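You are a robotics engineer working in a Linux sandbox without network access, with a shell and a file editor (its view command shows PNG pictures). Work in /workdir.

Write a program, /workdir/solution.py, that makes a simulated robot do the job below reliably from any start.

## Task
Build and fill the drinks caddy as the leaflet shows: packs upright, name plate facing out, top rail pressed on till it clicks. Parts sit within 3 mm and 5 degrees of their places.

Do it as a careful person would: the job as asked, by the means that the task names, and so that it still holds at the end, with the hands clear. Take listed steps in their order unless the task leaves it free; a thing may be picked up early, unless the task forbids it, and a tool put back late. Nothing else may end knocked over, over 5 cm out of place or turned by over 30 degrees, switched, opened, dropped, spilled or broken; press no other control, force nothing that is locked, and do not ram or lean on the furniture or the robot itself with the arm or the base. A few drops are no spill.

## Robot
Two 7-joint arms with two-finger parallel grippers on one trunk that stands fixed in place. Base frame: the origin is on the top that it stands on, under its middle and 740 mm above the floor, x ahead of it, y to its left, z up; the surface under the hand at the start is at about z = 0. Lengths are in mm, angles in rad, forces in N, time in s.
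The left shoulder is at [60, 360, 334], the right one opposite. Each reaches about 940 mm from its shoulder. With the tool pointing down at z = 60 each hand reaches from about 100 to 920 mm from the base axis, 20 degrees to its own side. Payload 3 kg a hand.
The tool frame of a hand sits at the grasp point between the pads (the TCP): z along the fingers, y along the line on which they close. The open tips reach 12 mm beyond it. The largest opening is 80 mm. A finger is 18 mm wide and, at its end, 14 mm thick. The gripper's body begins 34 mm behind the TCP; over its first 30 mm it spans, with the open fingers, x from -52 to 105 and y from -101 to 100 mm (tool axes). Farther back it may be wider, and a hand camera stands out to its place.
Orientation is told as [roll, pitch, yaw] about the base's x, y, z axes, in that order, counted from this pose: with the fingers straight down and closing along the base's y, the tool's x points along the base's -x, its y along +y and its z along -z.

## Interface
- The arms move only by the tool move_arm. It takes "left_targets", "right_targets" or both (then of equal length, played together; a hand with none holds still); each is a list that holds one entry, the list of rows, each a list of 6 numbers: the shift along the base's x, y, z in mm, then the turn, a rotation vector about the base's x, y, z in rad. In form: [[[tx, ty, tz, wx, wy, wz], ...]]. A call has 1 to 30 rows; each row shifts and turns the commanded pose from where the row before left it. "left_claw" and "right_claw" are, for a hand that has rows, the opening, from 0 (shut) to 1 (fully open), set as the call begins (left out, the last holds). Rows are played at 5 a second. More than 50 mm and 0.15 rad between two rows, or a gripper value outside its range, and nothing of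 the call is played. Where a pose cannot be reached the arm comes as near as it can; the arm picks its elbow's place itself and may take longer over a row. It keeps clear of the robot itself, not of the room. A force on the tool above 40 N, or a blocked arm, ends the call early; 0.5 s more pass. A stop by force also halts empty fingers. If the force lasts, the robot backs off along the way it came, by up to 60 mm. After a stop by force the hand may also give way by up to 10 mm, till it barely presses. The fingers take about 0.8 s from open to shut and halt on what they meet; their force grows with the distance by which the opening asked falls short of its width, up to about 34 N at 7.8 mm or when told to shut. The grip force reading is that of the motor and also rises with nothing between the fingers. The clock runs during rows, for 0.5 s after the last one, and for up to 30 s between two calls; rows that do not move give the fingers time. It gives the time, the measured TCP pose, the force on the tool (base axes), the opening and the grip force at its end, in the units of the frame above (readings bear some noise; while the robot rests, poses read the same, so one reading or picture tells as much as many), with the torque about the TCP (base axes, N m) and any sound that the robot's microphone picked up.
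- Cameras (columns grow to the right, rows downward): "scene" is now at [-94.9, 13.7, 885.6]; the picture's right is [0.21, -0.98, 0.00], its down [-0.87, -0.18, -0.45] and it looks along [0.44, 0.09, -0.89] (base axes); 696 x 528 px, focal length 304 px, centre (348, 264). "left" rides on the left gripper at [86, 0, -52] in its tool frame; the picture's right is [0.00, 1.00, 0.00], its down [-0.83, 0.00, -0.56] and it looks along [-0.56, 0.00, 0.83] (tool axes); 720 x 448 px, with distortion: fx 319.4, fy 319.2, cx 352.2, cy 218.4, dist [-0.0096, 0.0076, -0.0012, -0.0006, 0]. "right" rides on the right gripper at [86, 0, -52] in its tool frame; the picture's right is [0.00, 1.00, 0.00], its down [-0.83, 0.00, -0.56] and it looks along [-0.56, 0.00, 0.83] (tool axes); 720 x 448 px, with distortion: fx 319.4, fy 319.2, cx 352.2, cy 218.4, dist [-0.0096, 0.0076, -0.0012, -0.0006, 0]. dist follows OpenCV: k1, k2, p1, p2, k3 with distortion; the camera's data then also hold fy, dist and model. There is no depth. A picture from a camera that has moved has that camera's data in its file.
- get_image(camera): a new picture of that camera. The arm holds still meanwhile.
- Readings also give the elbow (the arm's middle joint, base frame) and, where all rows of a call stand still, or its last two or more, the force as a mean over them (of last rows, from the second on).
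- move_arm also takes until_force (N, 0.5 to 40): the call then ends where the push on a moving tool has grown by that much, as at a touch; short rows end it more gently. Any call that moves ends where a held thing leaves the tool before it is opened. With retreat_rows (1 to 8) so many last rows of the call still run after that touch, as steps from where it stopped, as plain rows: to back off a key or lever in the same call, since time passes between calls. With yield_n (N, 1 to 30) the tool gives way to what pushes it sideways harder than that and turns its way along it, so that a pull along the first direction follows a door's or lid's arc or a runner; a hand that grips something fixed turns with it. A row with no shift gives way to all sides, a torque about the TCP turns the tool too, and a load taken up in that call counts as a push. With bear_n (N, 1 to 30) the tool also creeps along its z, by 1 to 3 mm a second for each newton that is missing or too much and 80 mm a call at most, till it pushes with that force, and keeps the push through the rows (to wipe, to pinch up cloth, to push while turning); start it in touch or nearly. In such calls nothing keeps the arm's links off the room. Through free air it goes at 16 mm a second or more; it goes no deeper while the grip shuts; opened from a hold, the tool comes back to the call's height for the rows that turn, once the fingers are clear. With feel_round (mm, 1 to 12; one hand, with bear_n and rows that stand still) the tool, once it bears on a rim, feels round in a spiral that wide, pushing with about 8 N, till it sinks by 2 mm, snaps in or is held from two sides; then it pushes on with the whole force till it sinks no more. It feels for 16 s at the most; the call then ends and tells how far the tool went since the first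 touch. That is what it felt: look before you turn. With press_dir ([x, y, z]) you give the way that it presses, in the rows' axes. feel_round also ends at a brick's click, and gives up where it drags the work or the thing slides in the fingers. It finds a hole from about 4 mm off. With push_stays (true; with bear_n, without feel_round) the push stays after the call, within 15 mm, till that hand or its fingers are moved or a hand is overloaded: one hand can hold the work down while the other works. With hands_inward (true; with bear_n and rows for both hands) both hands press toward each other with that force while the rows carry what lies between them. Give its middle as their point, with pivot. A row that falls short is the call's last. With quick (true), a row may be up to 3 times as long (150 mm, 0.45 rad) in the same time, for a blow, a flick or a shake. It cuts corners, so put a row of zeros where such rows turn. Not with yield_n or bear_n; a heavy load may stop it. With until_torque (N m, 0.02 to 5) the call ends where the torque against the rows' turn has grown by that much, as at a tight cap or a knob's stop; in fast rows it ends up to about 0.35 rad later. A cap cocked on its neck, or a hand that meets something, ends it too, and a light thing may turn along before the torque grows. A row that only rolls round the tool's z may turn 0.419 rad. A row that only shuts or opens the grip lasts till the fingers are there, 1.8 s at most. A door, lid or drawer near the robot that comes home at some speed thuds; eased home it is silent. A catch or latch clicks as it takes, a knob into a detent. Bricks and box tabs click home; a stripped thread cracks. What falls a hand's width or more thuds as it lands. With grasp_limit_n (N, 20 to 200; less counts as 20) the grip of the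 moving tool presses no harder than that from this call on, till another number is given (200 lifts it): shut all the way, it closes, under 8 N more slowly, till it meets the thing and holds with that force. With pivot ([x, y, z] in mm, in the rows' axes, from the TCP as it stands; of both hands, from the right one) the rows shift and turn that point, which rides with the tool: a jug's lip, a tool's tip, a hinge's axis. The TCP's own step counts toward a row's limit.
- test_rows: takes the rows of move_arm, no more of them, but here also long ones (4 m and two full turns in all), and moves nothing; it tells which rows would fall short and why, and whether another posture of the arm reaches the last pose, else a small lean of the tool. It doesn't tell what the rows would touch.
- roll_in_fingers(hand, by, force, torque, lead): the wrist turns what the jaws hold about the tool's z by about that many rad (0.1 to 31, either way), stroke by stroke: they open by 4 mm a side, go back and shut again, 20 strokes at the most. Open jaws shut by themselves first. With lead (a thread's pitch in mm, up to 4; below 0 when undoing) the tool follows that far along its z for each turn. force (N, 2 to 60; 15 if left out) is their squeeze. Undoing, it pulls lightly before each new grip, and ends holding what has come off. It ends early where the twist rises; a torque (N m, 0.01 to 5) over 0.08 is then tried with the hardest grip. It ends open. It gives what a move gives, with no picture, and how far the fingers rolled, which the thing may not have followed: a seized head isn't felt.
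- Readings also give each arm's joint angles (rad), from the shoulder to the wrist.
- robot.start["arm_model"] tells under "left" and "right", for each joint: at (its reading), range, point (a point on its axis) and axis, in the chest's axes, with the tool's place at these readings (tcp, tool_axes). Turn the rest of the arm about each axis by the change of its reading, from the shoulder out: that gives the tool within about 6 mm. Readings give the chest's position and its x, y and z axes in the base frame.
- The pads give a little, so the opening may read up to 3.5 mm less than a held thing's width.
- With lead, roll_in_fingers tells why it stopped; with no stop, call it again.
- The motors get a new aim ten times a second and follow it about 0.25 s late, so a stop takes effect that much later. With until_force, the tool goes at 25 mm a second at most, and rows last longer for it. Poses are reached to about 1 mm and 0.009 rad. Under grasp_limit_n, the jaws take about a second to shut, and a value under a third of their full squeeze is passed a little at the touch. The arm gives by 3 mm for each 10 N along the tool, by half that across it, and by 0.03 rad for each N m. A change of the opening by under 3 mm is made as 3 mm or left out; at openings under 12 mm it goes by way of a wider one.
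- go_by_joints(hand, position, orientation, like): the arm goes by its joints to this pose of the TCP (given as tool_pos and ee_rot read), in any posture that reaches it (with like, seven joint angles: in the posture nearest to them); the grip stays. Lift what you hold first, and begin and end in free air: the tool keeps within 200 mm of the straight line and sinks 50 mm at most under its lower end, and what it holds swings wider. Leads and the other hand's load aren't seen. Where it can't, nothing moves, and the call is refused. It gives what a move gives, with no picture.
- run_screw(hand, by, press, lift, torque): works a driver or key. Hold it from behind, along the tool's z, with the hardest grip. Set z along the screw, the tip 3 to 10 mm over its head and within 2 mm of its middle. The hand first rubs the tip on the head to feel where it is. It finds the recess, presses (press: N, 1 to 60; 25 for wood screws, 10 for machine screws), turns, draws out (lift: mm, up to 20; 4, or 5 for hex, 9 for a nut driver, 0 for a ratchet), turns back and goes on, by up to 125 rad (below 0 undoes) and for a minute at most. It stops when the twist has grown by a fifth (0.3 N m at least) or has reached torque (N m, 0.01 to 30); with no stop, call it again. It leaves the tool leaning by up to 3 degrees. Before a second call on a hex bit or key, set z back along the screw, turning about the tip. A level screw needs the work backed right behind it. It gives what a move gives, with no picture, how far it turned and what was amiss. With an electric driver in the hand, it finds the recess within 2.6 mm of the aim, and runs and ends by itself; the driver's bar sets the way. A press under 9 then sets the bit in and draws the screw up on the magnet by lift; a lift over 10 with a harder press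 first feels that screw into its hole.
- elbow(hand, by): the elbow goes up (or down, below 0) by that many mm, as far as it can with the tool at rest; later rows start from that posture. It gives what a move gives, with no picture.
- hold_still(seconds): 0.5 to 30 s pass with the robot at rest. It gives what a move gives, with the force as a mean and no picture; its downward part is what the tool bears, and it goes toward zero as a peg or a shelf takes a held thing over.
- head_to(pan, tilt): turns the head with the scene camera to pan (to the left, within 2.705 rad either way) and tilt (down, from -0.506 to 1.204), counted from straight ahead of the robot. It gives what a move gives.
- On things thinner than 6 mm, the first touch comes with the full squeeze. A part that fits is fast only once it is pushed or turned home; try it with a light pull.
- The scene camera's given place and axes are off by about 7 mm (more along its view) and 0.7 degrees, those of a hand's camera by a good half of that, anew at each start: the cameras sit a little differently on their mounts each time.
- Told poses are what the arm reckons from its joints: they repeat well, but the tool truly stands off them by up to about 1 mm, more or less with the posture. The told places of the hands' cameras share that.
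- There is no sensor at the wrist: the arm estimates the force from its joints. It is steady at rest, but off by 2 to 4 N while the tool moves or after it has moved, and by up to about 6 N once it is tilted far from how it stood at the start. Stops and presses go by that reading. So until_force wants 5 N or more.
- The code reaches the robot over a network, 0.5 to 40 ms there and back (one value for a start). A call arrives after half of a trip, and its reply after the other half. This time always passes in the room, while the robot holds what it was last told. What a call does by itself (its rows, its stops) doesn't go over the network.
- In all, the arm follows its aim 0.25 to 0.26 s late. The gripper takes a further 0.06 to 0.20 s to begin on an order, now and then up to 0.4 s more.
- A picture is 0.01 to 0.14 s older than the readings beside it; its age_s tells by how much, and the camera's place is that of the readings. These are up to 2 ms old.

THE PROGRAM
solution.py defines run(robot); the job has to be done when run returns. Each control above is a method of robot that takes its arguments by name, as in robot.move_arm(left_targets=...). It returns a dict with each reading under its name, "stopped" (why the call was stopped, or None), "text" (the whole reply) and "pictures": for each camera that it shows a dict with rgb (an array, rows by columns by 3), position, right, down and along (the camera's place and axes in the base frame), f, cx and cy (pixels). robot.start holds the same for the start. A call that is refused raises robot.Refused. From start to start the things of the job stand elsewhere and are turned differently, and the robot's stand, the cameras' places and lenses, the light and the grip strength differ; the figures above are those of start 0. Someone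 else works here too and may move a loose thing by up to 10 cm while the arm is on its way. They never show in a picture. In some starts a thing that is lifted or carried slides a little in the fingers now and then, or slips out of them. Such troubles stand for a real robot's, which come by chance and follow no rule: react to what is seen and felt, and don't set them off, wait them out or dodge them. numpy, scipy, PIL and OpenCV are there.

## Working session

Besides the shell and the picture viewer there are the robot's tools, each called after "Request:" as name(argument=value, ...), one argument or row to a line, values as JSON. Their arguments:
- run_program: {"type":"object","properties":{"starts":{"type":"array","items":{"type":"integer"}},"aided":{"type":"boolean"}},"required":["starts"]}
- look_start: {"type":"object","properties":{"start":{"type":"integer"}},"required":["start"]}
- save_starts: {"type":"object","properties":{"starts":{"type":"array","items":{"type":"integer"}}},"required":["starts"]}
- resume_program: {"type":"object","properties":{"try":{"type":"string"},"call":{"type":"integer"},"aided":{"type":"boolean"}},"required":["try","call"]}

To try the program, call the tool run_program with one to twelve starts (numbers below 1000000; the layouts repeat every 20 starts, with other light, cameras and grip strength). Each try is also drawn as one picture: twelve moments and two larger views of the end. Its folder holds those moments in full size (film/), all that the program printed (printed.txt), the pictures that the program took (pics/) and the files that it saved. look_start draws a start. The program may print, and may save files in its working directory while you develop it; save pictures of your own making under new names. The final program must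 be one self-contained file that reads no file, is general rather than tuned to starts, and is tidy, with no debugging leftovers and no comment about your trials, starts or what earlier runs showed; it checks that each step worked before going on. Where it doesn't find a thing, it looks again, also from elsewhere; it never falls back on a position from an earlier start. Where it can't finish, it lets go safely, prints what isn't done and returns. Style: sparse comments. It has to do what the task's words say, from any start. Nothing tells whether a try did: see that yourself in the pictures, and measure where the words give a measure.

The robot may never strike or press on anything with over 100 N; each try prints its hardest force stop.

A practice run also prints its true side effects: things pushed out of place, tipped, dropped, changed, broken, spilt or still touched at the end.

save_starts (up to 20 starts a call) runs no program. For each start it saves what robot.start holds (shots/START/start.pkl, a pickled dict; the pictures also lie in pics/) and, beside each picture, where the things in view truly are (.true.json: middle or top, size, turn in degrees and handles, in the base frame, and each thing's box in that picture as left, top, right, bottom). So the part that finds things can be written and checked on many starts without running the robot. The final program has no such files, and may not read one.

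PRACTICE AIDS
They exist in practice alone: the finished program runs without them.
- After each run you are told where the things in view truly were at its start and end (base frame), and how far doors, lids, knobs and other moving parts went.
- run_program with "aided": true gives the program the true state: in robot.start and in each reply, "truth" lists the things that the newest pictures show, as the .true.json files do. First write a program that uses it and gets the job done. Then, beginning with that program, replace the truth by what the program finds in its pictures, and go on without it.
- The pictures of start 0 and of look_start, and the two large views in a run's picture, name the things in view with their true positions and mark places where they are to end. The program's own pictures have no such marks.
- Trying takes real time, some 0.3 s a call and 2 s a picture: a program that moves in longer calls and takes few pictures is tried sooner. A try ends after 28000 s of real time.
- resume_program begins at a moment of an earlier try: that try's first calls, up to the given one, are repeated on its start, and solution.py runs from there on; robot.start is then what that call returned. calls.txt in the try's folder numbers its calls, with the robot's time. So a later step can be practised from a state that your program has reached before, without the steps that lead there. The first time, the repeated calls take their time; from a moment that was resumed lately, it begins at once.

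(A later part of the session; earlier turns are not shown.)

```bash
cd /workdir; grep -n "coffee" runs/033_start208/log.txt | cut -c1-210 | head -30; grep -n -i "40 N\|overload\|above 40\|STOP" runs/033_start208/log.txt | grep -v touch | cut -c1-260; for s in 200 201 202 203 204 205 206 207 208 209; do tail -1 runs/033_start$s/log.txt; done
```

```text
75:[52 94s r230] found coffee [ 501.8 -143.4   22.6   85.1  -89.9   95.2]
641:[279 622s r1252] === INSTALL coffee
642:[279 622s r1256] TAKE coffee left [ 501.8 -143.4   22.6   85.1  -89.9   95.2] grasp [  11.6    0.    25.     0.    78.5 -180. ] w 25.3 cost 6.4 goal None
645:[281 632s r1267] spot coffee pic 65 True sup 0.91 [ 503.1 -143.2   22.2   54.   -89.9  126.4] moved [ 1.29  0.14 -0.45  0.05 -0.03  0.15] 
646:[281 632s r1267] close on coffee left [ 503.1 -143.2   22.2   54.   -89.9  126.4] grasp [  11.6    0.    25.     0.    78.5 -180. ] 
657:[285 638s r1277] HANDOVER from left coffee [  11.7    0.    25.     0.    78.6 -180. ]
664:[289 645s r1297] grasp coffee pic 66 sup 0.82 change in tool [-0.13 -0.02 -0.02 -0.02 -0.18 -0.11] at [ 558.5 -168.3  182.6   35.6  -71.7   50.8] 
671:[293 652s r1314] close on coffee right [ 558.3 -167.7  183.    36.   -72.    50. ] grasp [  0.    0.   72.  180.  -21.8 180. ] 
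679:[296 656s r1321] let go coffee on base [-312.9  354.6  183.    36.   -71.8 -127.9]
696:[305 677s r1378] grasp coffee pic 68 sup 0.62 change in tool [-0.13 -1.65  0.16 -0.07  0.11  0.09] at [283.9 170.2 109.2   0.1  -0.2  -1.8] 
707:[308 685s r1400] let go coffee on base [ -27.8   22.4   18.8   -0.2   -0.  -180. ]
713:[311 688s r1409] sits coffee True pic 69 lost False [0. 0. 0. 0. 0. 0.]
714:[311 688s r1409] CHECKED coffee True 
314:[148 320s r644]     move_arm l 10 {'until_force': 7} p [259.6, 194.9, 58.9] F [0.9, 0.2, 4.7] w 15.6 gf 43.5 STOP in row 10 (left hand): the force on the tool passed its limit at 45 N (the readings are from after the stop) stops so far: 1, the hardest at 4
321:[150 324s r655]     move_arm l 1 {'left_claw': 0.28} p [256.5, 194.6, 54.6] F [-0.8, 0.3, 0.9] w 21.8 gf 0.0  stops so far: 1, the hardest at 45 N
323:[151 326s r657]     move_arm l 5 {} p [254.5, 195.0, 94.4] F [0.2, 1.6, -0.6] w 21.8 gf 0.1  stops so far: 1, the hardest at 45 N
325:[152 328s r659]     move_arm l 8 {'left_claw': 1.0} p [260.4, 192.1, 188.8] F [-1.1, 1.2, -0.6] w 79.9 gf 0.1  stops so far: 1, the hardest at 45 N
327:[153 330s r661]     go_by_joints l 0 {'hand': 'left'} p [261.6, 192.0, 188.4] F [-0.4, 0.5, -1.1] w 79.9 gf 0.1  stops so far: 1, the hardest at 45 N
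328:[154 331s r662]     move_arm l 1 {} p [261.6, 191.9, 188.6] F [-0.4, 0.7, -1.2] w 79.9 gf 0.0  stops so far: 1, the hardest at 45 N
336:[156 356s r710]     move_arm l 20 {'left_claw': 0.23} p [271.7, -31.2, 91.9] F [1.1, 0.6, 0.5] w 17.7 gf 0.1  stops so far: 1, the hardest at 45 N
340:[158 358s r715]     move_arm l 4 {'until_force': 10} p [271.2, -31.7, 63.6] F [0.3, 0.4, 0.0] w 17.7 gf 0.1  stops so far: 1, the hardest at 45 N
342:[159 360s r716]     move_arm l 3 {'until_force': 10} p [272.1, -31.6, 51.8] F [0.7, 0.8, -0.2] w 17.7 gf 0.0  stops so far: 1, the hardest at 45 N
344:[160 360s r718]     move_arm l 1 {'left_claw': 0.0} p [272.1, -31.6, 51.7] F [0.9, 1.2, -0.1] w 5.4 gf 43.1  stops so far: 1, the hardest at 45 N
347:[161 362s r721]     move_arm l 4 {} p [271.9, -30.9, 91.5] F [0.7, 0.8, -0.9] w 5.4 gf 43.3  stops so far: 1, the hardest at 45 N
350:[162 370s r741]     move_arm l 30 {} p [215.3, 155.1, 156.7] F [0.2, 0.9, 0.8] w 5.4 gf 43.1  stops so far: 1, the hardest at 45 N
351:[163 371s r743]     move_arm l 3 {} p [199.6, 174.3, 130.9] F [-1.1, 1.9, -0.2] w 5.4 gf 43.1  stops so far: 1, the hardest at 45 N
356:[165 373s r748]     move_arm l 3 {'until_force': 10} p [199.5, 174.0, 117.2] F [-0.9, 0.8, 0.3] w 5.4 gf 43.1  stops so far: 1, the hardest at 45 N
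359:[166 374s r752]     move_arm l 5 {} p [199.0, 173.7, 109.7] F [-0.1, 0.8, 0.5] w 5.4 gf 42.9  stops so far: 1, the hardest at 45 N
361:[167 376s r755]     move_arm l 5 {} p [199.3, 173.9, 110.1] F [0.2, 1.3, 0.5] w 5.4 gf 43.3  stops so far: 1, the hardest at 45 N
368:[169 382s r768]     move_arm l 1 {'left_claw': 0.15} p [200.0, 173.2, 59.6] F [-1.4, 0.6, 0.2] w 12.2 gf 0.1  stops so far: 1, the hardest at 45 N
370:[170 383s r771]     move_arm l 5 {} p [199.5, 173.4, 98.9] F [-1.4, 0.8, 0.4] w 12.2 gf 0.1  stops so far: 1, the hardest at 45 N
377:[172 402s r808]     move_arm l 26 {'left_claw': 0.23} p [271.1, -170.4, 92.4] F [1.4, 1.2, -0.7] w 18.4 gf 0.0  stops so far: 1, the hardest at 45 N
381:[174 404s r813]     move_arm l 4 {'until_force': 10} p [270.9, -171.5, 63.9] F [0.6, -0.1, -0.8] w 18.4 gf 0.1  stops so far: 1, the hardest at 45 N
383:[175 406s r814]     move_arm l 4 {'until_force': 10} p [272.3, -171.4, 51.8] F [0.7, 0.6, -0.9] w 18.4 gf 0.2  stops so far: 1, the hardest at 45 N
385:[176 407s r816]     move_arm l 1 {'left_claw': 0.0} p [272.3, -171.2, 51.9] F [0.7, 0.9, -1.1] w 5.4 gf 42.7  stops so far: 1, the hardest at 45 N
388:[177 408s r820]     move_arm l 4 {} p [271.9, -170.8, 91.8] F [0.3, 0.0, -1.1] w 5.4 gf 43.1  stops so far: 1, the hardest at 45 N
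391:[178 415s r836]     move_arm l 30 {} p [255.1, 171.4, 128.7] F [0.2, 1.8, 0.2] w 5.4 gf 42.9  stops so far: 1, the hardest at 45 N
396:[180 417s r842]     move_arm l 3 {'until_force': 10} p [255.5, 171.4, 116.7] F [-0.8, 1.4, -0.4] w 5.4 gf 43.1  stops so far: 1, the hardest at 45 N
399:[181 419s r845]     move_arm l 5 {} p [255.4, 171.1, 109.1] F [-0.2, 0.9, -0.2] w 5.4 gf 43.1  stops so far: 1, the hardest at 45 N
406:[183 424s r856]     move_arm l 1 {'left_claw': 0.15} p [255.8, 171.1, 59.8] F [-1.1, 1.6, -0.2] w 12.2 gf 0.0  stops so far: 1, the hardest at 45 N
408:[184 426s r858]     move_arm l 4 {} p [255.4, 172.1, 99.8] F [-1.6, 1.6, -0.1] w 12.2 gf 0.1  stops so far: 1, the hardest at 45 N
410:[185 428s r861]     move_arm l 8 {'left_claw': 1.0} p [260.8, 190.0, 184.6] F [-1.1, 1.8, 0.8] w 79.6 gf 0.1  stops so far: 1, the hardest at 45 N
417:[187 440s r888]     move_arm l 8 {'left_claw': 0.23} p [224.7, -33.0, 91.9] F [1.1, 1.2, 0.5] w 17.7 gf 0.0  stops so far: 1, the hardest at 45 N
421:[189 442s r892]     move_arm l 4 {'until_force': 10} p [226.1, -32.6, 64.2] F [-0.1, 0.1, 0.8] w 17.7 gf 0.1  stops so far: 1, the hardest at 45 N
423:[190 443s r893]     move_arm l 4 {'until_force': 10} p [225.9, -32.7, 52.5] F [0.3, 0.1, 0.4] w 17.7 gf 0.0  stops so far: 1, the hardest at 45 N
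425:[191 444s r894]     move_arm l 1 {'left_claw': 0.0} p [225.9, -32.7, 52.4] F [0.5, 0.1, 0.4] w 5.1 gf 43.1  stops so far: 1, the hardest at 45 N
428:[192 446s r898]     move_arm l 4 {} p [226.0, -32.2, 92.1] F [-0.7, 1.6, -0.2] w 5.1 gf 43.0  stops so far: 1, the hardest at 45 N
431:[193 450s r908]     move_arm l 16 {} p [312.5, 216.4, 130.6] F [0.1, 0.4, -1.1] w 5.1 gf 43.1  stops so far: 1, the hardest at 45 N
436:[195 452s r915]     move_arm l 3 {'until_force': 10} p [312.7, 216.3, 117.0] F [0.0, 0.3, -0.6] w 5.1 gf 42.9  stops so far: 1, the hardest at 45 N
439:[196 454s r918]     move_arm l 5 {} p [313.0, 216.5, 110.2] F [-0.7, 0.9, -0.1] w 5.1 gf 43.2  stops so far: 1, the hardest at 45 N
441:[197 455s r921]     move_arm l 5 {} p [313.1, 216.1, 110.3] F [-0.5, 1.0, -0.4] w 5.1 gf 42.6  stops so far: 1, the hardest at 45 N
448:[199 461s r934]     move_arm l 1 {'left_claw': 0.15} p [312.8, 215.4, 60.5] F [-1.5, 1.0, -0.6] w 12.2 gf 0.1  stops so far: 1, the hardest at 45 N
450:[200 462s r935]     move_arm l 4 {} p [312.6, 215.7, 100.3] F [-0.6, 1.1, 0.6] w 12.2 gf 0.0  stops so far: 1, the hardest at 45 N
452:[201 465s r938]     move_arm l 8 {'left_claw': 1.0} p [317.0, 188.1, 185.2] F [-0.7, 1.2, -0.2] w 79.6 gf 0.2  stops so far: 1, the hardest at 45 N
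459:[203 474s r957]     move_arm l 16 {} p [469.9, 742.4, 273.5] F [-0.1, 0.2, -1.2] w 79.6 gf 0.0  stops so far: 1, the hardest at 45 N
461:[204 476s r960]     go_by_joints l 0 {'hand': 'left'} p [470.4, 742.5, 274.0] F [-0.6, 0.2, 0.5] w 79.6 gf 0.0  stops so far: 1, the hardest at 45 N
462:[205 477s r961]     move_arm l 1 {} p [470.5, 742.5, 274.0] F [-0.7, 0.0, 0.5] w 79.6 gf 0.0  stops so far: 1, the hardest at 45 N
465:[206 482s r968]     move_arm r 23 {'right_claw': 0.23} p [225.6, -171.5, 91.9] F [0.2, 0.5, 3.2] w 18.4 gf 0.1  stops so far: 1, the hardest at 45 N
467:[207 484s r970]     go_by_joints r 0 {'hand': 'right'} p [225.7, -171.6, 91.2] F [-1.3, 0.1, 3.0] w 18.4 gf 0.0  stops so far: 1, the hardest at 45 N
468:[208 485s r971]     move_arm r 1 {} p [225.7, -171.5, 91.3] F [-1.3, 0.2, 3.0] w 18.4 gf 0.1  stops so far: 1, the hardest at 45 N
473:[210 487s r974]     move_arm r 4 {'until_force': 10} p [225.2, -171.2, 62.7] F [-1.2, -0.9, 2.9] w 18.4 gf 0.0  stops so far: 1, the hardest at 45 N
475:[211 488s r976]     move_arm r 3 {'until_force': 10} p [226.5, -171.7, 51.9] F [-0.3, -1.5, 3.6] w 18.4 gf 0.0  stops so far: 1, the hardest at 45 N
477:[212 489s r978]     move_arm r 1 {'right_claw': 0.0} p [226.4, -171.7, 51.9] F [-0.5, -1.5, 3.6] w 5.4 gf 42.7  stops so far: 1, the hardest at 45 N
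480:[213 490s r981]     move_arm r 4 {} p [225.9, -171.4, 91.0] F [-0.3, -0.7, 2.1] w 5.4 gf 42.5  stops so far: 1, the hardest at 45 N
483:[214 495s r993]     move_arm r 17 {} p [369.3, 215.0, 129.6] F [-0.5, -1.1, 2.4] w 5.4 gf 42.9  stops so far: 1, the hardest at 45 N
488:[216 497s r998]     move_arm r 3 {'until_force': 10} p [368.5, 215.7, 116.9] F [-0.4, 0.0, 2.6] w 5.4 gf 42.8  stops so far: 1, the hardest at 45 N
491:[217 498s r1001]     move_arm r 5 {} p [368.4, 214.8, 109.7] F [-0.7, 0.0, 2.5] w 5.4 gf 42.6  stops so far: 1, the hardest at 45 N
493:[218 500s r1004]     move_arm r 5 {} p [368.4, 215.7, 110.7] F [-1.1, -0.1, 2.5] w 5.4 gf 42.8  stops so far: 1, the hardest at 45 N
495:[219 501s r1008]     move_arm r 5 {} p [367.7, 215.4, 109.4] F [0.5, -0.3, 3.5] w 5.4 gf 43.5  stops so far: 1, the hardest at 45 N
497:[220 503s r1011]     move_arm r 5 {} p [368.6, 215.0, 110.2] F [-0.1, -0.7, 2.8] w 5.4 gf 43.0  stops so far: 1, the hardest at 45 N
500:[221 507s r1021]     move_arm r 19 {'until_force': 12} p [368.7, 215.0, 59.5] F [0.4, -1.8, 7.4] w 5.4 gf 43.0  stops so far: 1, the hardest at 45 N
504:[222 508s r1023]     move_arm r 1 {'right_claw': 0.15} p [368.7, 214.9, 59.4] F [1.1, -0.2, 2.8] w 12.2 gf 0.1  stops so far: 1, the hardest at 45 N
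506:[223 510s r1025]     move_arm r 4 {} p [368.3, 215.4, 96.4] F [0.3, -0.7, 0.8] w 12.2 gf 0.0  stops so far: 1, the hardest at 45 N
508:[224 512s r1028]     move_arm r 8 {'right_claw': 1.0} p [394.0, 159.6, 178.0] F [-0.3, -0.4, 2.7] w 79.9 gf 0.0  stops so far: 1, the hardest at 45 N
515:[226 523s r1059]     move_arm r 8 {'right_claw': 0.47} p [379.5, -88.3, 121.6] F [-1.6, -0.3, 1.5] w 37.7 gf 0.1  stops so far: 1, the hardest at 45 N
519:[228 525s r1063]     move_arm r 4 {'until_force': 10} p [379.8, -88.0, 94.3] F [-1.5, -1.4, 3.2] w 37.7 gf 0.1  stops so far: 1, the hardest at 45 N
521:[229 527s r1064]     move_arm r 4 {'until_force': 10} p [379.6, -88.3, 81.6] F [-1.7, -1.1, 4.4] w 37.7 gf 0.0  stops so far: 1, the hardest at 45 N
523:[230 528s r1067]     move_arm r 1 {'right_claw': 0.0} p [379.6, -88.3, 81.7] F [-1.7, -1.1, 4.5] w 25.2 gf 43.1  stops so far: 1, the hardest at 45 N
526:[231 529s r1070]     move_arm r 4 {} p [379.1, -88.6, 122.1] F [-0.2, 0.1, 1.7] w 25.2 gf 43.2  stops so far: 1, the hardest at 45 N
530:[232 536s r1088]     move_arm r 21 {} p [568.6, -350.7, 96.8] F [0.6, 0.5, 0.5] w 25.2 gf 42.8  stops so far: 1, the hardest at 45 N
536:[235 539s r1094]     move_arm r 1 {'right_claw': 0.57} p [568.8, -349.9, 71.7] F [0.3, -0.5, 2.7] w 45.2 gf 0.1  stops so far: 1, the hardest at 45 N
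538:[236 540s r1096]     move_arm r 4 {} p [568.2, -350.4, 111.6] F [-0.8, -1.1, 1.0] w 45.2 gf 0.1  stops so far: 1, the hardest at 45 N
542:[238 544s r1103]     move_arm r 12 {} p [470.1, -743.5, 273.4] F [0.6, 0.5, 2.3] w 45.2 gf 0.1  stops so far: 1, the hardest at 45 N
544:[239 546s r1106]     go_by_joints r 0 {'hand': 'right'} p [470.6, -743.5, 273.6] F [-1.1, -1.1, 1.3] w 45.2 gf 0.0  stops so far: 1, the hardest at 45 N
545:[240 546s r1107]     move_arm r 1 {} p [470.6, -743.3, 273.5] F [-1.0, -1.2, 1.3] w 45.2 gf 0.0  stops so far: 1, the hardest at 45 N
548:[241 553s r1119]     move_arm l 26 {'left_claw': 0.23} p [316.5, -77.9, 91.9] F [-0.3, 1.7, 0.2] w 18.4 gf 0.1  stops so far: 1, the hardest at 45 N
550:[242 555s r1121]     go_by_joints l 0 {'hand': 'left'} p [316.6, -78.0, 91.8] F [-1.4, 1.4, 0.2] w 18.4 gf 0.0  stops so far: 1, the hardest at 45 N
551:[243 555s r1123]     move_arm l 1 {} p [316.7, -78.0, 91.8] F [-1.4, 1.4, 0.2] w 18.4 gf 0.2  stops so far: 1, the hardest at 45 N
556:[245 557s r1127]     move_arm l 4 {'until_force': 10} p [317.5, -78.2, 63.5] F [-0.4, 1.2, -0.1] w 18.4 gf 0.1  stops so far: 1, the hardest at 45 N
558:[246 558s r1128]     move_arm l 3 {'until_force': 10} p [317.8, -79.4, 51.4] F [-1.1, 1.6, -0.7] w 18.4 gf 0.0  stops so far: 1, the hardest at 45 N
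560:[247 560s r1131]     move_arm l 1 {'left_claw': 0.0} p [318.0, -79.4, 51.5] F [-0.4, 1.4, -0.5] w 5.4 gf 43.2  stops so far: 1, the hardest at 45 N
563:[248 561s r1134]     move_arm l 4 {} p [317.7, -78.7, 91.1] F [-0.8, 1.4, 0.0] w 5.4 gf 42.7  stops so far: 1, the hardest at 45 N
566:[249 566s r1145]     move_arm l 14 {} p [141.8, 175.2, 130.0] F [-0.8, 0.7, 0.2] w 5.4 gf 43.6  stops so far: 1, the hardest at 45 N
568:[250 566s r1146]     elbow l 0 {'hand': 'left', 'by': 200} p [141.8, 175.1, 130.0] F [-0.8, 0.8, 0.2] w 5.4 gf 43.1  left hand out of reach, approached as far as the arm can: row 1 | stops so far: 1, the hardest at 45 N
573:[252 568s r1151]     move_arm l 3 {'until_force': 10} p [142.6, 174.3, 116.6] F [-0.5, 0.9, 0.9] w 5.4 gf 42.7  stops so far: 1, the hardest at 45 N
576:[253 570s r1154]     move_arm l 5 {} p [143.6, 174.4, 109.9] F [-0.5, 1.3, 0.5] w 5.4 gf 43.4  stops so far: 1, the hardest at 45 N
583:[255 576s r1166]     move_arm l 1 {'left_claw': 0.15} p [143.4, 173.8, 59.0] F [0.1, 1.1, -0.2] w 12.2 gf 0.1  stops so far: 1, the hardest at 45 N
585:[256 577s r1167]     move_arm l 4 {} p [143.3, 174.5, 99.2] F [-0.1, 0.2, -0.1] w 12.2 gf 0.1  stops so far: 1, the hardest at 45 N
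592:[258 584s r1180]     move_arm l 22 {'left_claw': 0.47} p [470.0, 742.1, 275.1] F [0.5, 0.3, -1.1] w 37.4 gf 0.0  stops so far: 1, the hardest at 45 N
594:[259 585s r1182]     elbow l 0 {'hand': 'left', 'by': 200} p [470.7, 742.5, 274.4] F [-1.0, -0.1, -0.5] w 37.4 gf 0.1  left hand out of reach, approached as far as the arm can: row 1 | stops so far: 1, the hardest at 45 N
595:[260 588s r1185]     go_by_joints l 0 {'hand': 'left'} p [470.8, 742.1, 274.7] F [0.3, 1.3, 1.1] w 37.4 gf 0.1  stops so far: 1, the hardest at 45 N
596:[261 588s r1186]     move_arm l 1 {} p [470.7, 742.3, 274.8] F [0.2, 1.4, 0.9] w 37.4 gf 0.0  stops so far: 1, the hardest at 45 N
598:[262 591s r1189]     go_by_joints l 0 {'hand': 'left'} p [470.0, 742.3, 274.7] F [0.7, 0.9, -0.2] w 37.4 gf 0.0  stops so far: 1, the hardest at 45 N
599:[263 591s r1190]     move_arm l 1 {} p [469.9, 742.3, 274.6] F [0.7, 0.9, -0.3] w 37.4 gf 0.1  stops so far: 1, the hardest at 45 N
602:[264 598s r1197]     move_arm l 28 {'left_claw': 0.47} p [378.7, 54.3, 116.6] F [-0.5, 2.0, 0.8] w 37.4 gf 0.1  stops so far: 1, the hardest at 45 N
< truncated lines 107-171 >
...move_arm l 10 {'left_claw': 0.47} p [613.9, -149.5, 112.3] F [0.5, 0.8, -0.6] w 37.1 gf 0.1  stops so far: 1, the hardest at 45 N
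794:[346 769s r1594]     go_by_joints l 0 {'hand': 'left'} p [614.1, -149.6, 112.3] F [-0.1, 1.5, -0.7] w 37.1 gf 0.0  stops so far: 1, the hardest at 45 N
795:[347 770s r1596]     move_arm l 1 {} p [614.3, -149.5, 112.4] F [0.0, 1.5, -0.5] w 37.1 gf 0.0  stops so far: 1, the hardest at 45 N
800:[349 772s r1601]     move_arm l 4 {'until_force': 10} p [614.6, -150.6, 84.2] F [0.9, 1.5, -0.5] w 37.1 gf 0.0  stops so far: 1, the hardest at 45 N
802:[350 774s r1603]     move_arm l 4 {'until_force': 10} p [614.6, -150.5, 71.2] F [1.1, 1.8, -0.5] w 37.1 gf 0.2  stops so far: 1, the hardest at 45 N
804:[351 775s r1605]     move_arm l 1 {'left_claw': 0.0} p [614.1, -150.1, 71.2] F [1.4, 1.7, -0.7] w 25.2 gf 43.0  stops so far: 1, the hardest at 45 N
807:[352 776s r1609]     move_arm l 4 {} p [614.4, -150.6, 111.6] F [1.5, 1.3, -2.0] w 25.2 gf 42.7  stops so far: 1, the hardest at 45 N
810:[353 785s r1634]     move_arm l 30 {} p [228.5, 171.6, 216.8] F [0.4, 0.4, -0.1] w 25.2 gf 43.5  stops so far: 1, the hardest at 45 N
811:[354 786s r1637]     move_arm l 3 {} p [227.4, 174.0, 182.0] F [0.2, 0.7, 0.3] w 25.2 gf 43.2  stops so far: 1, the hardest at 45 N
815:[356 788s r1644]     move_arm l 7 {'until_force': 10} p [228.7, 172.8, 147.5] F [0.0, 1.6, 0.4] w 25.2 gf 42.9  stops so far: 1, the hardest at 45 N
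818:[357 790s r1648]     move_arm l 5 {} p [228.9, 173.1, 140.7] F [-0.1, 0.4, -0.1] w 25.2 gf 43.0  stops so far: 1, the hardest at 45 N
820:[358 792s r1652]     move_arm l 5 {} p [228.3, 172.5, 140.8] F [0.1, 1.7, -0.2] w 25.2 gf 43.5  stops so far: 1, the hardest at 45 N
827:[360 797s r1666]     move_arm l 1 {'left_claw': 0.35} p [228.8, 172.2, 89.6] F [0.7, 1.1, 0.1] w 28.2 gf 0.0  stops so far: 1, the hardest at 45 N
829:[361 798s r1668]     move_arm l 4 {} p [228.4, 172.2, 129.1] F [0.8, 0.1, -0.2] w 28.2 gf 0.1  stops so far: 1, the hardest at 45 N
836:[363 803s r1677]     move_arm l 12 {'left_claw': 0.47} p [418.5, -22.7, 126.4] F [-0.9, 0.8, 0.0] w 37.1 gf 0.0  stops so far: 1, the hardest at 45 N
840:[365 805s r1682]     move_arm l 4 {'until_force': 10} p [419.7, -23.6, 99.4] F [-1.2, 1.7, 1.1] w 37.1 gf 0.0  stops so far: 1, the hardest at 45 N
842:[366 806s r1684]     move_arm l 4 {'until_force': 10} p [420.7, -22.5, 87.4] F [-1.0, 1.7, 1.0] w 37.1 gf 0.1  stops so far: 1, the hardest at 45 N
844:[367 807s r1687]     move_arm l 1 {'left_claw': 0.0} p [420.3, -22.6, 87.4] F [-0.9, 1.8, 0.9] w 25.2 gf 43.0  stops so far: 1, the hardest at 45 N
847:[368 809s r1692]     move_arm l 4 {} p [420.3, -22.5, 127.8] F [-0.7, 1.3, 0.2] w 25.2 gf 43.3  stops so far: 1, the hardest at 45 N
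850:[369 813s r1705]     move_arm l 15 {} p [173.5, 220.7, 187.0] F [-0.8, 0.8, 1.0] w 25.2 gf 43.4  stops so far: 1, the hardest at 45 N
854:[371 815s r1713]     move_arm l 7 {'until_force': 10} p [172.2, 219.9, 153.0] F [0.9, 1.3, -0.6] w 25.2 gf 42.9  stops so far: 1, the hardest at 45 N
857:[372 817s r1717]     move_arm l 5 {} p [172.4, 220.7, 146.1] F [-0.4, 0.7, -0.3] w 25.2 gf 42.7  stops so far: 1, the hardest at 45 N
859:[373 818s r1721]     move_arm l 5 {} p [172.4, 220.9, 146.6] F [-0.6, -0.3, -0.7] w 25.2 gf 42.9  stops so far: 1, the hardest at 45 N
861:[374 820s r1725]     move_arm l 5 {} p [173.4, 221.1, 146.0] F [-0.9, -0.3, -0.6] w 25.2 gf 43.4  stops so far: 1, the hardest at 45 N
868:[376 825s r1740]     move_arm l 1 {'left_claw': 0.35} p [173.3, 220.9, 95.6] F [0.7, 0.6, -0.1] w 27.9 gf 0.2  stops so far: 1, the hardest at 45 N
870:[377 826s r1742]     move_arm l 4 {} p [173.6, 220.8, 135.1] F [-1.0, 0.4, 0.8] w 27.9 gf 0.1  stops so far: 1, the hardest at 45 N
877:[379 832s r1752]     move_arm l 16 {'left_claw': 0.47} p [445.6, -232.3, 122.0] F [2.6, 0.4, -0.3] w 37.1 gf 0.0  stops so far: 1, the hardest at 45 N
879:[380 833s r1754]     elbow l 0 {'hand': 'left', 'by': 200} p [446.7, -231.9, 122.0] F [2.1, -0.1, -0.5] w 37.1 gf 0.0  left hand out of reach, approached as far as the arm can: row 1 | stops so far: 1, the hardest at 45 N
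883:[382 835s r1758]     move_arm l 4 {'until_force': 10} p [446.8, -232.9, 94.4] F [1.0, 1.4, -0.3] w 37.1 gf 0.1  stops so far: 1, the hardest at 45 N
885:[383 836s r1760]     move_arm l 3 {'until_force': 10} p [445.7, -232.9, 82.1] F [1.6, 0.2, 0.3] w 37.1 gf 0.1  stops so far: 1, the hardest at 45 N
887:[384 837s r1761]     move_arm l 1 {'left_claw': 0.0} p [445.7, -232.9, 82.2] F [1.6, 0.1, 0.2] w 25.2 gf 43.5  stops so far: 1, the hardest at 45 N
890:[385 838s r1765]     move_arm l 4 {} p [445.6, -232.8, 122.4] F [2.3, 0.5, -2.1] w 25.2 gf 43.3  stops so far: 1, the hardest at 45 N
893:[386 848s r1790]     move_arm l 30 {} p [462.7, 295.1, 213.2] F [1.1, 0.3, 0.0] w 25.2 gf 42.5  stops so far: 1, the hardest at 45 N
894:[387 851s r1799]     move_arm l 13 {} p [470.5, 742.0, 275.0] F [0.8, 0.7, -0.4] w 25.2 gf 43.4  stops so far: 1, the hardest at 45 N
896:[388 852s r1803]     elbow l 0 {'hand': 'left', 'by': 200} p [471.2, 741.7, 274.9] F [0.5, 1.3, -0.4] w 25.2 gf 42.9  left hand out of reach, approached as far as the arm can: row 1 | stops so far: 1, the hardest at 45 N
897:[389 855s r1809]     go_by_joints l 0 {'hand': 'left'} p [470.6, 741.8, 274.9] F [0.6, 0.4, -0.7] w 25.2 gf 43.1  stops so far: 1, the hardest at 45 N
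898:[390 855s r1811]     move_arm l 1 {} p [470.6, 741.8, 274.8] F [0.5, 0.4, -0.7] w 25.2 gf 43.4  stops so far: 1, the hardest at 45 N
901:[391 860s r1821]     move_arm l 19 {} p [228.9, 219.2, 182.0] F [1.1, 0.7, 0.2] w 25.2 gf 43.5  stops so far: 1, the hardest at 45 N
903:[392 861s r1825]     go_by_joints l 0 {'hand': 'left'} p [229.0, 219.7, 181.8] F [1.0, 1.3, 0.8] w 25.2 gf 43.1  stops so far: 1, the hardest at 45 N
904:[393 862s r1826]     move_arm l 1 {} p [229.1, 219.7, 181.9] F [0.9, 1.3, 0.6] w 25.2 gf 43.0  stops so far: 1, the hardest at 45 N
909:[395 864s r1833]     move_arm l 7 {'until_force': 10} p [229.5, 219.5, 147.8] F [0.9, 0.7, 0.1] w 25.2 gf 42.8  stops so far: 1, the hardest at 45 N
912:[396 866s r1836]     move_arm l 5 {} p [229.7, 219.5, 140.9] F [0.2, 1.3, -0.7] w 25.2 gf 43.1  stops so far: 1, the hardest at 45 N
919:[398 871s r1850]     move_arm l 1 {'left_claw': 0.35} p [230.0, 219.0, 89.6] F [-1.2, 1.0, 1.3] w 27.9 gf 0.2  stops so far: 1, the hardest at 45 N
921:[399 872s r1853]     move_arm l 4 {} p [229.0, 219.9, 129.2] F [-0.6, 0.8, 0.1] w 27.9 gf 0.0  stops so far: 1, the hardest at 45 N
928:[401 879s r1864]     move_arm l 18 {'left_claw': 0.47} p [566.1, -250.3, 111.7] F [-0.1, 1.2, 0.5] w 37.1 gf 0.1  stops so far: 1, the hardest at 45 N
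932:[403 881s r1868]     move_arm l 4 {'until_force': 10} p [569.2, -249.7, 84.0] F [1.4, 2.3, -0.6] w 37.1 gf 0.1  stops so far: 1, the hardest at 45 N
934:[404 882s r1870]     move_arm l 4 {'until_force': 10} p [569.0, -250.6, 71.8] F [0.5, 0.6, 0.7] w 37.1 gf 0.0  stops so far: 1, the hardest at 45 N
936:[405 883s r1872]     move_arm l 1 {'left_claw': 0.0} p [569.0, -250.6, 71.9] F [0.7, 0.6, 0.6] w 25.2 gf 42.4  stops so far: 1, the hardest at 45 N
939:[406 885s r1875]     move_arm l 4 {} p [569.1, -250.1, 112.0] F [0.2, 0.8, -1.2] w 25.2 gf 43.7  stops so far: 1, the hardest at 45 N
942:[407 893s r1895]     move_arm l 30 {} p [327.3, 192.2, 232.4] F [1.1, 0.0, -0.7] w 25.2 gf 42.9  stops so far: 1, the hardest at 45 N
943:[408 895s r1898]     move_arm l 5 {} p [285.1, 218.7, 182.8] F [0.1, -0.2, -1.6] w 25.2 gf 43.0  stops so far: 1, the hardest at 45 N
947:[410 897s r1907]     move_arm l 7 {'until_force': 10} p [284.8, 217.9, 149.7] F [-0.2, 1.3, 0.4] w 25.2 gf 43.1  stops so far: 1, the hardest at 45 N
950:[411 899s r1910]     move_arm l 5 {} p [284.7, 218.5, 142.5] F [-0.7, 0.5, 0.3] w 25.2 gf 42.5  stops so far: 1, the hardest at 45 N
953:[412 903s r1919]     move_arm l 17 {'until_force': 12} p [284.8, 217.5, 90.3] F [-1.9, 1.3, 7.4] w 25.2 gf 43.4  stops so far: 1, the hardest at 45 N
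957:[413 904s r1924]     move_arm l 1 {'left_claw': 0.35} p [284.9, 217.5, 90.4] F [-0.2, 0.9, 0.5] w 27.9 gf 0.0  stops so far: 1, the hardest at 45 N
959:[414 906s r1926]     move_arm l 4 {} p [284.2, 218.2, 128.3] F [0.8, 1.6, 0.5] w 28.2 gf 0.0  stops so far: 1, the hardest at 45 N
966:[416 910s r1934]     move_arm l 13 {'left_claw': 0.47} p [455.5, -91.7, 127.1] F [-0.2, 1.8, 0.3] w 37.1 gf 0.0  stops so far: 1, the hardest at 45 N
970:[418 912s r1939]     move_arm l 4 {'until_force': 10} p [456.7, -92.7, 98.6] F [-0.2, 2.0, 0.1] w 37.1 gf 0.0  stops so far: 1, the hardest at 45 N
972:[419 914s r1941]     move_arm l 4 {'until_force': 10} p [456.7, -92.9, 86.7] F [-0.3, 0.9, 0.5] w 37.1 gf 0.0  stops so far: 1, the hardest at 45 N
974:[420 915s r1942]     move_arm l 1 {'left_claw': 0.0} p [456.8, -92.8, 86.7] F [-0.3, 1.0, 0.7] w 25.2 gf 43.1  stops so far: 1, the hardest at 45 N
977:[421 916s r1945]     move_arm l 4 {} p [456.7, -92.8, 126.7] F [0.6, 0.0, -0.6] w 25.2 gf 42.6  stops so far: 1, the hardest at 45 N
980:[422 921s r1958]     move_arm l 22 {} p [341.7, 214.5, 188.0] F [-0.2, 0.9, -0.1] w 25.2 gf 42.8  stops so far: 1, the hardest at 45 N
984:[424 923s r1965]     move_arm l 7 {'until_force': 10} p [341.5, 214.7, 154.7] F [0.8, 0.5, 0.4] w 25.2 gf 43.0  stops so far: 1, the hardest at 45 N
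987:[425 925s r1970]     move_arm l 5 {} p [341.9, 215.3, 147.2] F [0.1, 1.0, 0.9] w 25.2 gf 42.8  stops so far: 1, the hardest at 45 N
989:[426 926s r1973]     move_arm l 5 {} p [340.8, 214.8, 147.7] F [-0.1, 0.1, 0.2] w 25.2 gf 43.2  stops so far: 1, the hardest at 45 N
991:[427 928s r1977]     move_arm l 5 {} p [341.3, 215.7, 146.8] F [0.0, 0.5, -0.9] w 25.2 gf 42.7  stops so far: 1, the hardest at 45 N
994:[428 932s r1988]     move_arm l 17 {'until_force': 12} p [341.7, 215.5, 94.8] F [-1.4, 2.1, 5.8] w 25.2 gf 42.7  stops so far: 1, the hardest at 45 N
998:[429 934s r1992]     move_arm l 1 {'left_claw': 0.35} p [341.8, 215.4, 94.8] F [0.9, 1.3, 0.1] w 27.9 gf 0.1  stops so far: 1, the hardest at 45 N
1000:[430 935s r1994]     move_arm l 4 {} p [341.2, 215.7, 132.8] F [0.3, 1.0, 0.1] w 27.9 gf 0.0  stops so far: 1, the hardest at 45 N
1006:[432 939s r2003]     move_arm l 16 {} p [470.4, 742.7, 274.1] F [0.7, 1.1, -0.4] w 27.9 gf 0.0  stops so far: 1, the hardest at 45 N
1008:[433 941s r2004]     go_by_joints l 0 {'hand': 'left'} p [470.4, 742.4, 274.0] F [0.8, 0.8, -0.4] w 27.9 gf 0.1  stops so far: 1, the hardest at 45 N
1009:[434 942s r2005]     move_arm l 1 {} p [470.6, 742.2, 274.0] F [0.8, 0.7, -0.5] w 27.9 gf 0.1  stops so far: 1, the hardest at 45 N
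1012:[435 948s r2015]     move_arm r 30 {'right_claw': 1.0} p [322.4, 141.5, 165.6] F [0.2, -0.8, 1.9] w 79.9 gf 0.1  stops so far: 1, the hardest at 45 N
1013:[436 950s r2018]     move_arm r 3 {'right_claw': 1.0} p [298.1, 172.4, 154.9] F [-1.4, 0.0, 3.6] w 79.9 gf 0.2  stops so far: 1, the hardest at 45 N
1015:[437 951s r2020]     go_by_joints r 0 {'hand': 'right'} p [298.2, 172.7, 155.1] F [-0.1, -0.4, 1.7] w 79.9 gf 0.1  stops so far: 1, the hardest at 45 N
1016:[438 952s r2021]     move_arm r 1 {} p [298.1, 172.7, 155.0] F [-0.1, -0.4, 1.6] w 79.9 gf 0.0  stops so far: 1, the hardest at 45 N
1019:[440 957s r2030]     move_arm r 21 {'right_claw': 1.0} p [306.4, 223.5, 152.3] F [-0.7, -0.4, 0.9] w 79.9 gf 0.1  stops so far: 1, the hardest at 45 N
1021:[442 961s r2037]     move_arm r 19 {'right_claw': 1.0} p [255.4, 137.7, 152.4] F [1.9, 0.9, 1.7] w 79.9 gf 0.0  stops so far: 1, the hardest at 45 N
1023:[444 964s r2042]     move_arm r 11 {'right_claw': 1.0} p [259.8, 192.7, 163.1] F [0.2, 0.9, 2.8] w 79.9 gf 0.1  stops so far: 1, the hardest at 45 N
1028:[446 972s r2057]     move_arm r 27 {} p [470.3, -742.4, 273.4] F [-0.8, 1.1, 1.9] w 79.9 gf 0.1  stops so far: 1, the hardest at 45 N
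1030:[447 975s r2060]     go_by_joints r 0 {'hand': 'right'} p [470.6, -742.3, 273.4] F [-0.3, -1.0, 2.1] w 79.9 gf 0.0  stops so far: 1, the hardest at 45 N
1031:[448 976s r2062]     move_arm r 1 {} p [470.6, -742.5, 273.4] F [-0.4, -1.1, 2.3] w 79.9 gf 0.1  stops so far: 1, the hardest at 45 N
1034:[449 978s r2065]     move_arm l 10 {'left_claw': 0.34} p [437.6, 508.1, 115.3] F [1.4, 1.1, -0.2] w 27.9 gf 0.1  stops so far: 1, the hardest at 45 N
1038:[451 980s r2070]     move_arm l 4 {'until_force': 10} p [438.4, 509.0, 87.1] F [0.7, 1.0, -0.5] w 27.9 gf 0.1  stops so far: 1, the hardest at 45 N
1040:[452 982s r2072]     move_arm l 4 {'until_force': 10} p [437.6, 508.2, 75.8] F [0.7, 0.8, 0.3] w 27.9 gf 0.0  stops so far: 1, the hardest at 45 N
1042:[453 982s r2074]     move_arm l 1 {'left_claw': 0.0} p [437.6, 508.2, 75.9] F [0.7, 0.6, 0.3] w 15.3 gf 43.2  stops so far: 1, the hardest at 45 N
1045:[454 984s r2077]     move_arm l 4 {} p [437.7, 507.9, 115.9] F [1.8, 1.9, -0.4] w 15.3 gf 43.3  stops so far: 1, the hardest at 45 N
1048:[455 989s r2091]     move_arm l 19 {} p [255.4, 195.3, 185.6] F [-0.4, 0.9, -0.5] w 15.3 gf 42.6  stops so far: 1, the hardest at 45 N
1050:[456 991s r2094]     go_by_joints l 0 {'hand': 'left'} p [255.6, 195.2, 185.5] F [-0.5, 1.1, -0.7] w 15.3 gf 43.5  stops so far: 1, the hardest at 45 N
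1051:[457 991s r2095]     move_arm l 1 {} p [255.6, 195.1, 185.6] F [-0.3, 0.8, -0.4] w 15.3 gf 43.3  stops so far: 1, the hardest at 45 N
1056:[459 993s r2100]     move_arm l 2 {'until_force': 10} p [256.9, 195.3, 177.2] F [-1.0, 0.6, 0.1] w 15.3 gf 42.9  stops so far: 1, the hardest at 45 N
1059:[460 994s r2102]     move_arm l 5 {} p [256.5, 195.4, 170.1] F [0.1, 1.2, 0.3] w 15.3 gf 42.9  stops so far: 1, the hardest at 45 N
1061:[461 996s r2105]     move_arm l 5 {} p [257.1, 194.7, 170.9] F [-0.6, -0.3, -0.3] w 15.3 gf 42.3  stops so far: 1, the hardest at 45 N
1064:[462 999s r2111]     move_arm l 12 {'until_force': 12} p [257.3, 194.7, 140.8] F [-0.9, -0.7, 0.3] w 15.3 gf 42.7  stops so far: 1, the hardest at 45 N
1070:[464 1004s r2129]     move_arm l 1 {'left_claw': 0.27} p [257.7, 194.4, 129.7] F [0.3, -0.1, 0.8] w 21.4 gf 0.0  stops so far: 1, the hardest at 45 N
1072:[465 1005s r2130]     move_arm l 4 {} p [257.6, 195.1, 169.5] F [0.5, -0.1, -0.2] w 21.4 gf 0.0  stops so far: 1, the hardest at 45 N
1074:[466 1007s r2133]     move_arm l 8 {'left_claw': 1.0} p [261.0, 192.1, 245.4] F [0.4, 2.0, 0.8] w 79.9 gf 0.1  stops so far: 1, the hardest at 45 N
1079:[468 1012s r2141]     move_arm l 17 {} p [470.2, 742.4, 274.2] F [0.6, -0.2, -0.2] w 79.9 gf 0.2  stops so far: 1, the hardest at 45 N
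1081:[469 1014s r2143]     go_by_joints l 0 {'hand': 'left'} p [470.0, 742.7, 274.1] F [0.7, 0.7, 0.6] w 79.9 gf 0.1  stops so far: 1, the hardest at 45 N
1082:[470 1014s r2144]     move_arm l 1 {} p [470.0, 742.6, 274.0] F [0.7, 0.5, 0.7] w 79.9 gf 0.1  stops so far: 1, the hardest at 45 N
[433 932s r2046] END
[444 949s r2135] END
[1103 2645s r6065] END
[438 927s r2130] END
[486 1071s r2386] END
[554 1197s r2577] END
[543 1172s r2597] END
[543 1216s r2685] END
[470 1014s r2144] END
[490 1103s r2463] END
```

```bash
cd /workdir; grep -E "DROPPED|DRAG|SHOVE|STROKE|found again|TAKE|HANDOVER|PRINT|LEANS|CHECKED|inspected" runs/033_start202/log.txt | cut -c1-220 | head -60
```

```text
[58 143s r281] TAKE berry right [ 378.6 -331.1    9.7   -0.     0.1   90.6] grasp [  0.    0.   72.  180.  -11.5 180. ] w 25.3 cost 0.5 goal [ 568. -250.    0.    0.    0.    0.]
[70 165s r330] TAKE name plate right [ 317.  -293.8   10.1    0.    -0.   -89.7] grasp [  0.    0.   27.  180.   21.8  -0. ] w 4.2 cost 3.7 goal [239.8  14.7  10.1   0.1   0.1  -5.6]
[90 213s r453] CHECKED name plate True 
[92 218s r465] TAKE long side left [295.7 396.    9.9  -0.1  -0.   92.9] grasp [  0.    0.   49.  180.  -34.4 180. ] w 6.0 cost 4.3 goal [250.  116.2  10.4   0.    0.   -5.5]
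[115 265s r556] CHECKED long side True 
[115 265s r557] TAKE long side left [230.2 392.6   9.6   0.2   0.   92.9] grasp [ 84.    0.   46.  180.  -34.4 180. ] w 6.0 cost 5.8 goal [242.5  34.3  10.6   0.    0.   -5.3]
[122 277s r576] PRINT Trying again: it slipped out of the fingers
[132 287s r648] found again [222.6 397.3  58.4 171.2  -0.1 -87.1]  lost: []
[132 287s r649] TAKE long side left [222.6 397.3  58.4 171.2  -0.1 -87.1] grasp [-84.    0.    8.    0.   34.4   0. ] w 6.0 cost 8.8 goal None
[138 328s r692] HANDOVER from left long side [-83.8   0.    8.    0.   34.4   0. ]
[154 360s r775] PRINT Trying again: it may have slid in the fingers
[159 376s r814] PRINT Trying again: it is not clear to see between the fingers
[170 415s r897] inspected [   2.6   -0.    54.7 -180.   -12.1    0.2]
[183 442s r962] CHECKED long side True 
[183 442s r964] TAKE middle wall left [365.6 399.6  10.   -0.1  -0.1  92.8] grasp [  0.    0.   44.  180.  -11.5 180. ] w 16.0 cost 3.1 goal [243.4  75.3  10.    0.    0.   -5.7]
[198 470s r1130] found again [351.3 400.6  10.5   0.4  -0.1  93.9]  lost: ['top rail']
[208 515s r1227] found again [422.4 405.   10.9  -0.5   0.  -85.8]  lost: []
[208 515s r1227] TAKE middle wall left [351.3 400.6  10.5   0.4  -0.1  93.9] grasp [  0.    0.   44.  180.  -11.5 180. ] w 16.0 cost 2.3 goal [243.4  75.3  10.    0.    0.   -5.7]
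[228 582s r1357] CHECKED middle wall True 
[228 582s r1387] TAKE divider right [ 223.6 -153.8   10.4    0.1   -0.1   90.3] grasp [ 23.    0.   41.5 180.  -11.5 180. ] w 6.0 cost 2.7 goal [298.6  69.   18.7   0.    0.   84.6]
[255 656s r1532] CHECKED divider True 
[255 656s r1556] TAKE divider right [ 224.6 -293.9   10.4    0.1    0.    90.3] grasp [ 23.    0.   41.5 180.  -45.8 180. ] w 6.0 cost 9.1 goal [242.3  76.1  17.7   0.    0.  -96. ]
[279 724s r1706] PRINT Trying again: it stopped 50 mm above its place
[289 751s r1782] inspected [  23.2   -0.2   40.3  179.8  -45.9 -179.7]
[306 784s r1870] PRINT Trying again: it stopped 50 mm above its place
[316 811s r1937] inspected [  23.    -0.2   41.3  179.8  -46.4 -179.7]
[336 849s r2040] PRINT Trying again: it stopped 50 mm above its place
[346 877s r2117] inspected [  22.8   -0.2   40.7  179.7  -46.5 -179.6]
[378 943s r2312] found again [242.3  74.8   0.6   0.    0.   -5.7]  lost: []
[398 994s r2425] PRINT Trying again: it stopped 50 mm above its place
[408 1021s r2496] inspected [  22.6   -0.2   40.6  179.8  -46.8 -179.8]
[427 1057s r2579] PRINT Trying again: it stopped 50 mm above its place
[437 1084s r2639] inspected [  22.8   -0.2   40.3  179.9  -47.2 -179.8]
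[453 1115s r2714] PRINT Trying again: it stopped 51 mm above its place
[453 1115s r2714] PRINT Trying again: the divider would not go in
[461 1130s r2762] TAKE divider right [ 379.9 -450.7   -0.5   -0.    -0.   -45.3] grasp [-23.    0.   41.5 180.  -11.5 180. ] w 6.0 cost 1.9 goal [242.6  75.3  18.4   0.    0.   84.2]
[491 1200s r2887] PRINT Trying again: it stopped 49 mm above its place
[500 1226s r2948] inspected [ -22.1    0.    39.3 -180.    -6.3 -179.8]
[502 1234s r2966] LEANS pic 104 [('long side', array([  0. ,  41. ,  10. , -11.6,   0. ,   0. ]))]
[519 1266s r3056] found again [242.5  74.3   0.8   0.    0.   -5.6]  lost: []
[519 1266s r3057] STROKE left on base [ 28.   51.9  75.5 180.  -11.5 135. ] [ -0.   -10.89   0.  ]
[531 1301s r3137] LEANS pic 110 [('long side', array([  0. ,  41. ,  10. , -11.9,   0. ,   0. ]))]
[531 1301s r3137] STROKE left on base [ 28.   52.2  75.4 180.  -11.5 135. ] [  0.   -11.15   0.  ]
[543 1330s r3205] LEANS pic 114 [('long side', array([  0. ,  41. ,  10. , -12.1,   0. ,   0. ]))]
[543 1330s r3206] STROKE left on base [ 28.   52.3  75.4 180.  -11.5 135. ] [ -0.  -11.3   0. ]
[555 1358s r3273] LEANS pic 118 [('long side', array([  0.,  41.,  10., -12.,   0.,   0.]))]
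[555 1358s r3273] PRINT The long side still leans.
[563 1382s r3310] LEANS pic 122 [('long side', array([  0. ,  41. ,  10. , -11.8,   0. ,   0. ]))]
[580 1416s r3370] found again [242.4  74.1   0.4   0.    0.   -5.6]  lost: []
[580 1416s r3370] PRINT Trying again: the caddy is not as it was
[595 1460s r3440] inspected [ -21.7   -0.    38.7 -179.9   -6.3 -179.8]
[598 1466s r3452] STROKE left on base [ 28.   52.1  75.5 180.  -11.5 135. ] [ -0.   -11.05   0.  ]
[612 1493s r3510] LEANS pic 130 [('long side', array([  0. ,  41. ,  10. , -12.3,   0. ,   0. ]))]
[612 1493s r3510] STROKE left on base [ 28.   52.5  75.4 180.  -11.5 135. ] [ -0.   -11.46   0.  ]
[624 1521s r3572] LEANS pic 134 [('long side', array([  0. ,  41. ,  10. , -12.1,   0. ,   0. ]))]
[624 1521s r3572] STROKE left on base [ 28.   52.3  75.4 180.  -11.5 135. ] [  0.  -11.3   0. ]
[636 1549s r3647] LEANS pic 138 [('long side', array([  0. ,  41. ,  10. , -12.2,   0. ,   0. ]))]
[636 1549s r3647] PRINT The long side still leans.
[644 1573s r3703] LEANS pic 142 [('long side', array([  0. ,  41. ,  10. , -12.2,   0. ,   0. ]))]
[661 1606s r3799] found again [242.5  74.    0.3   0.    0.   -5.6]  lost: []
```

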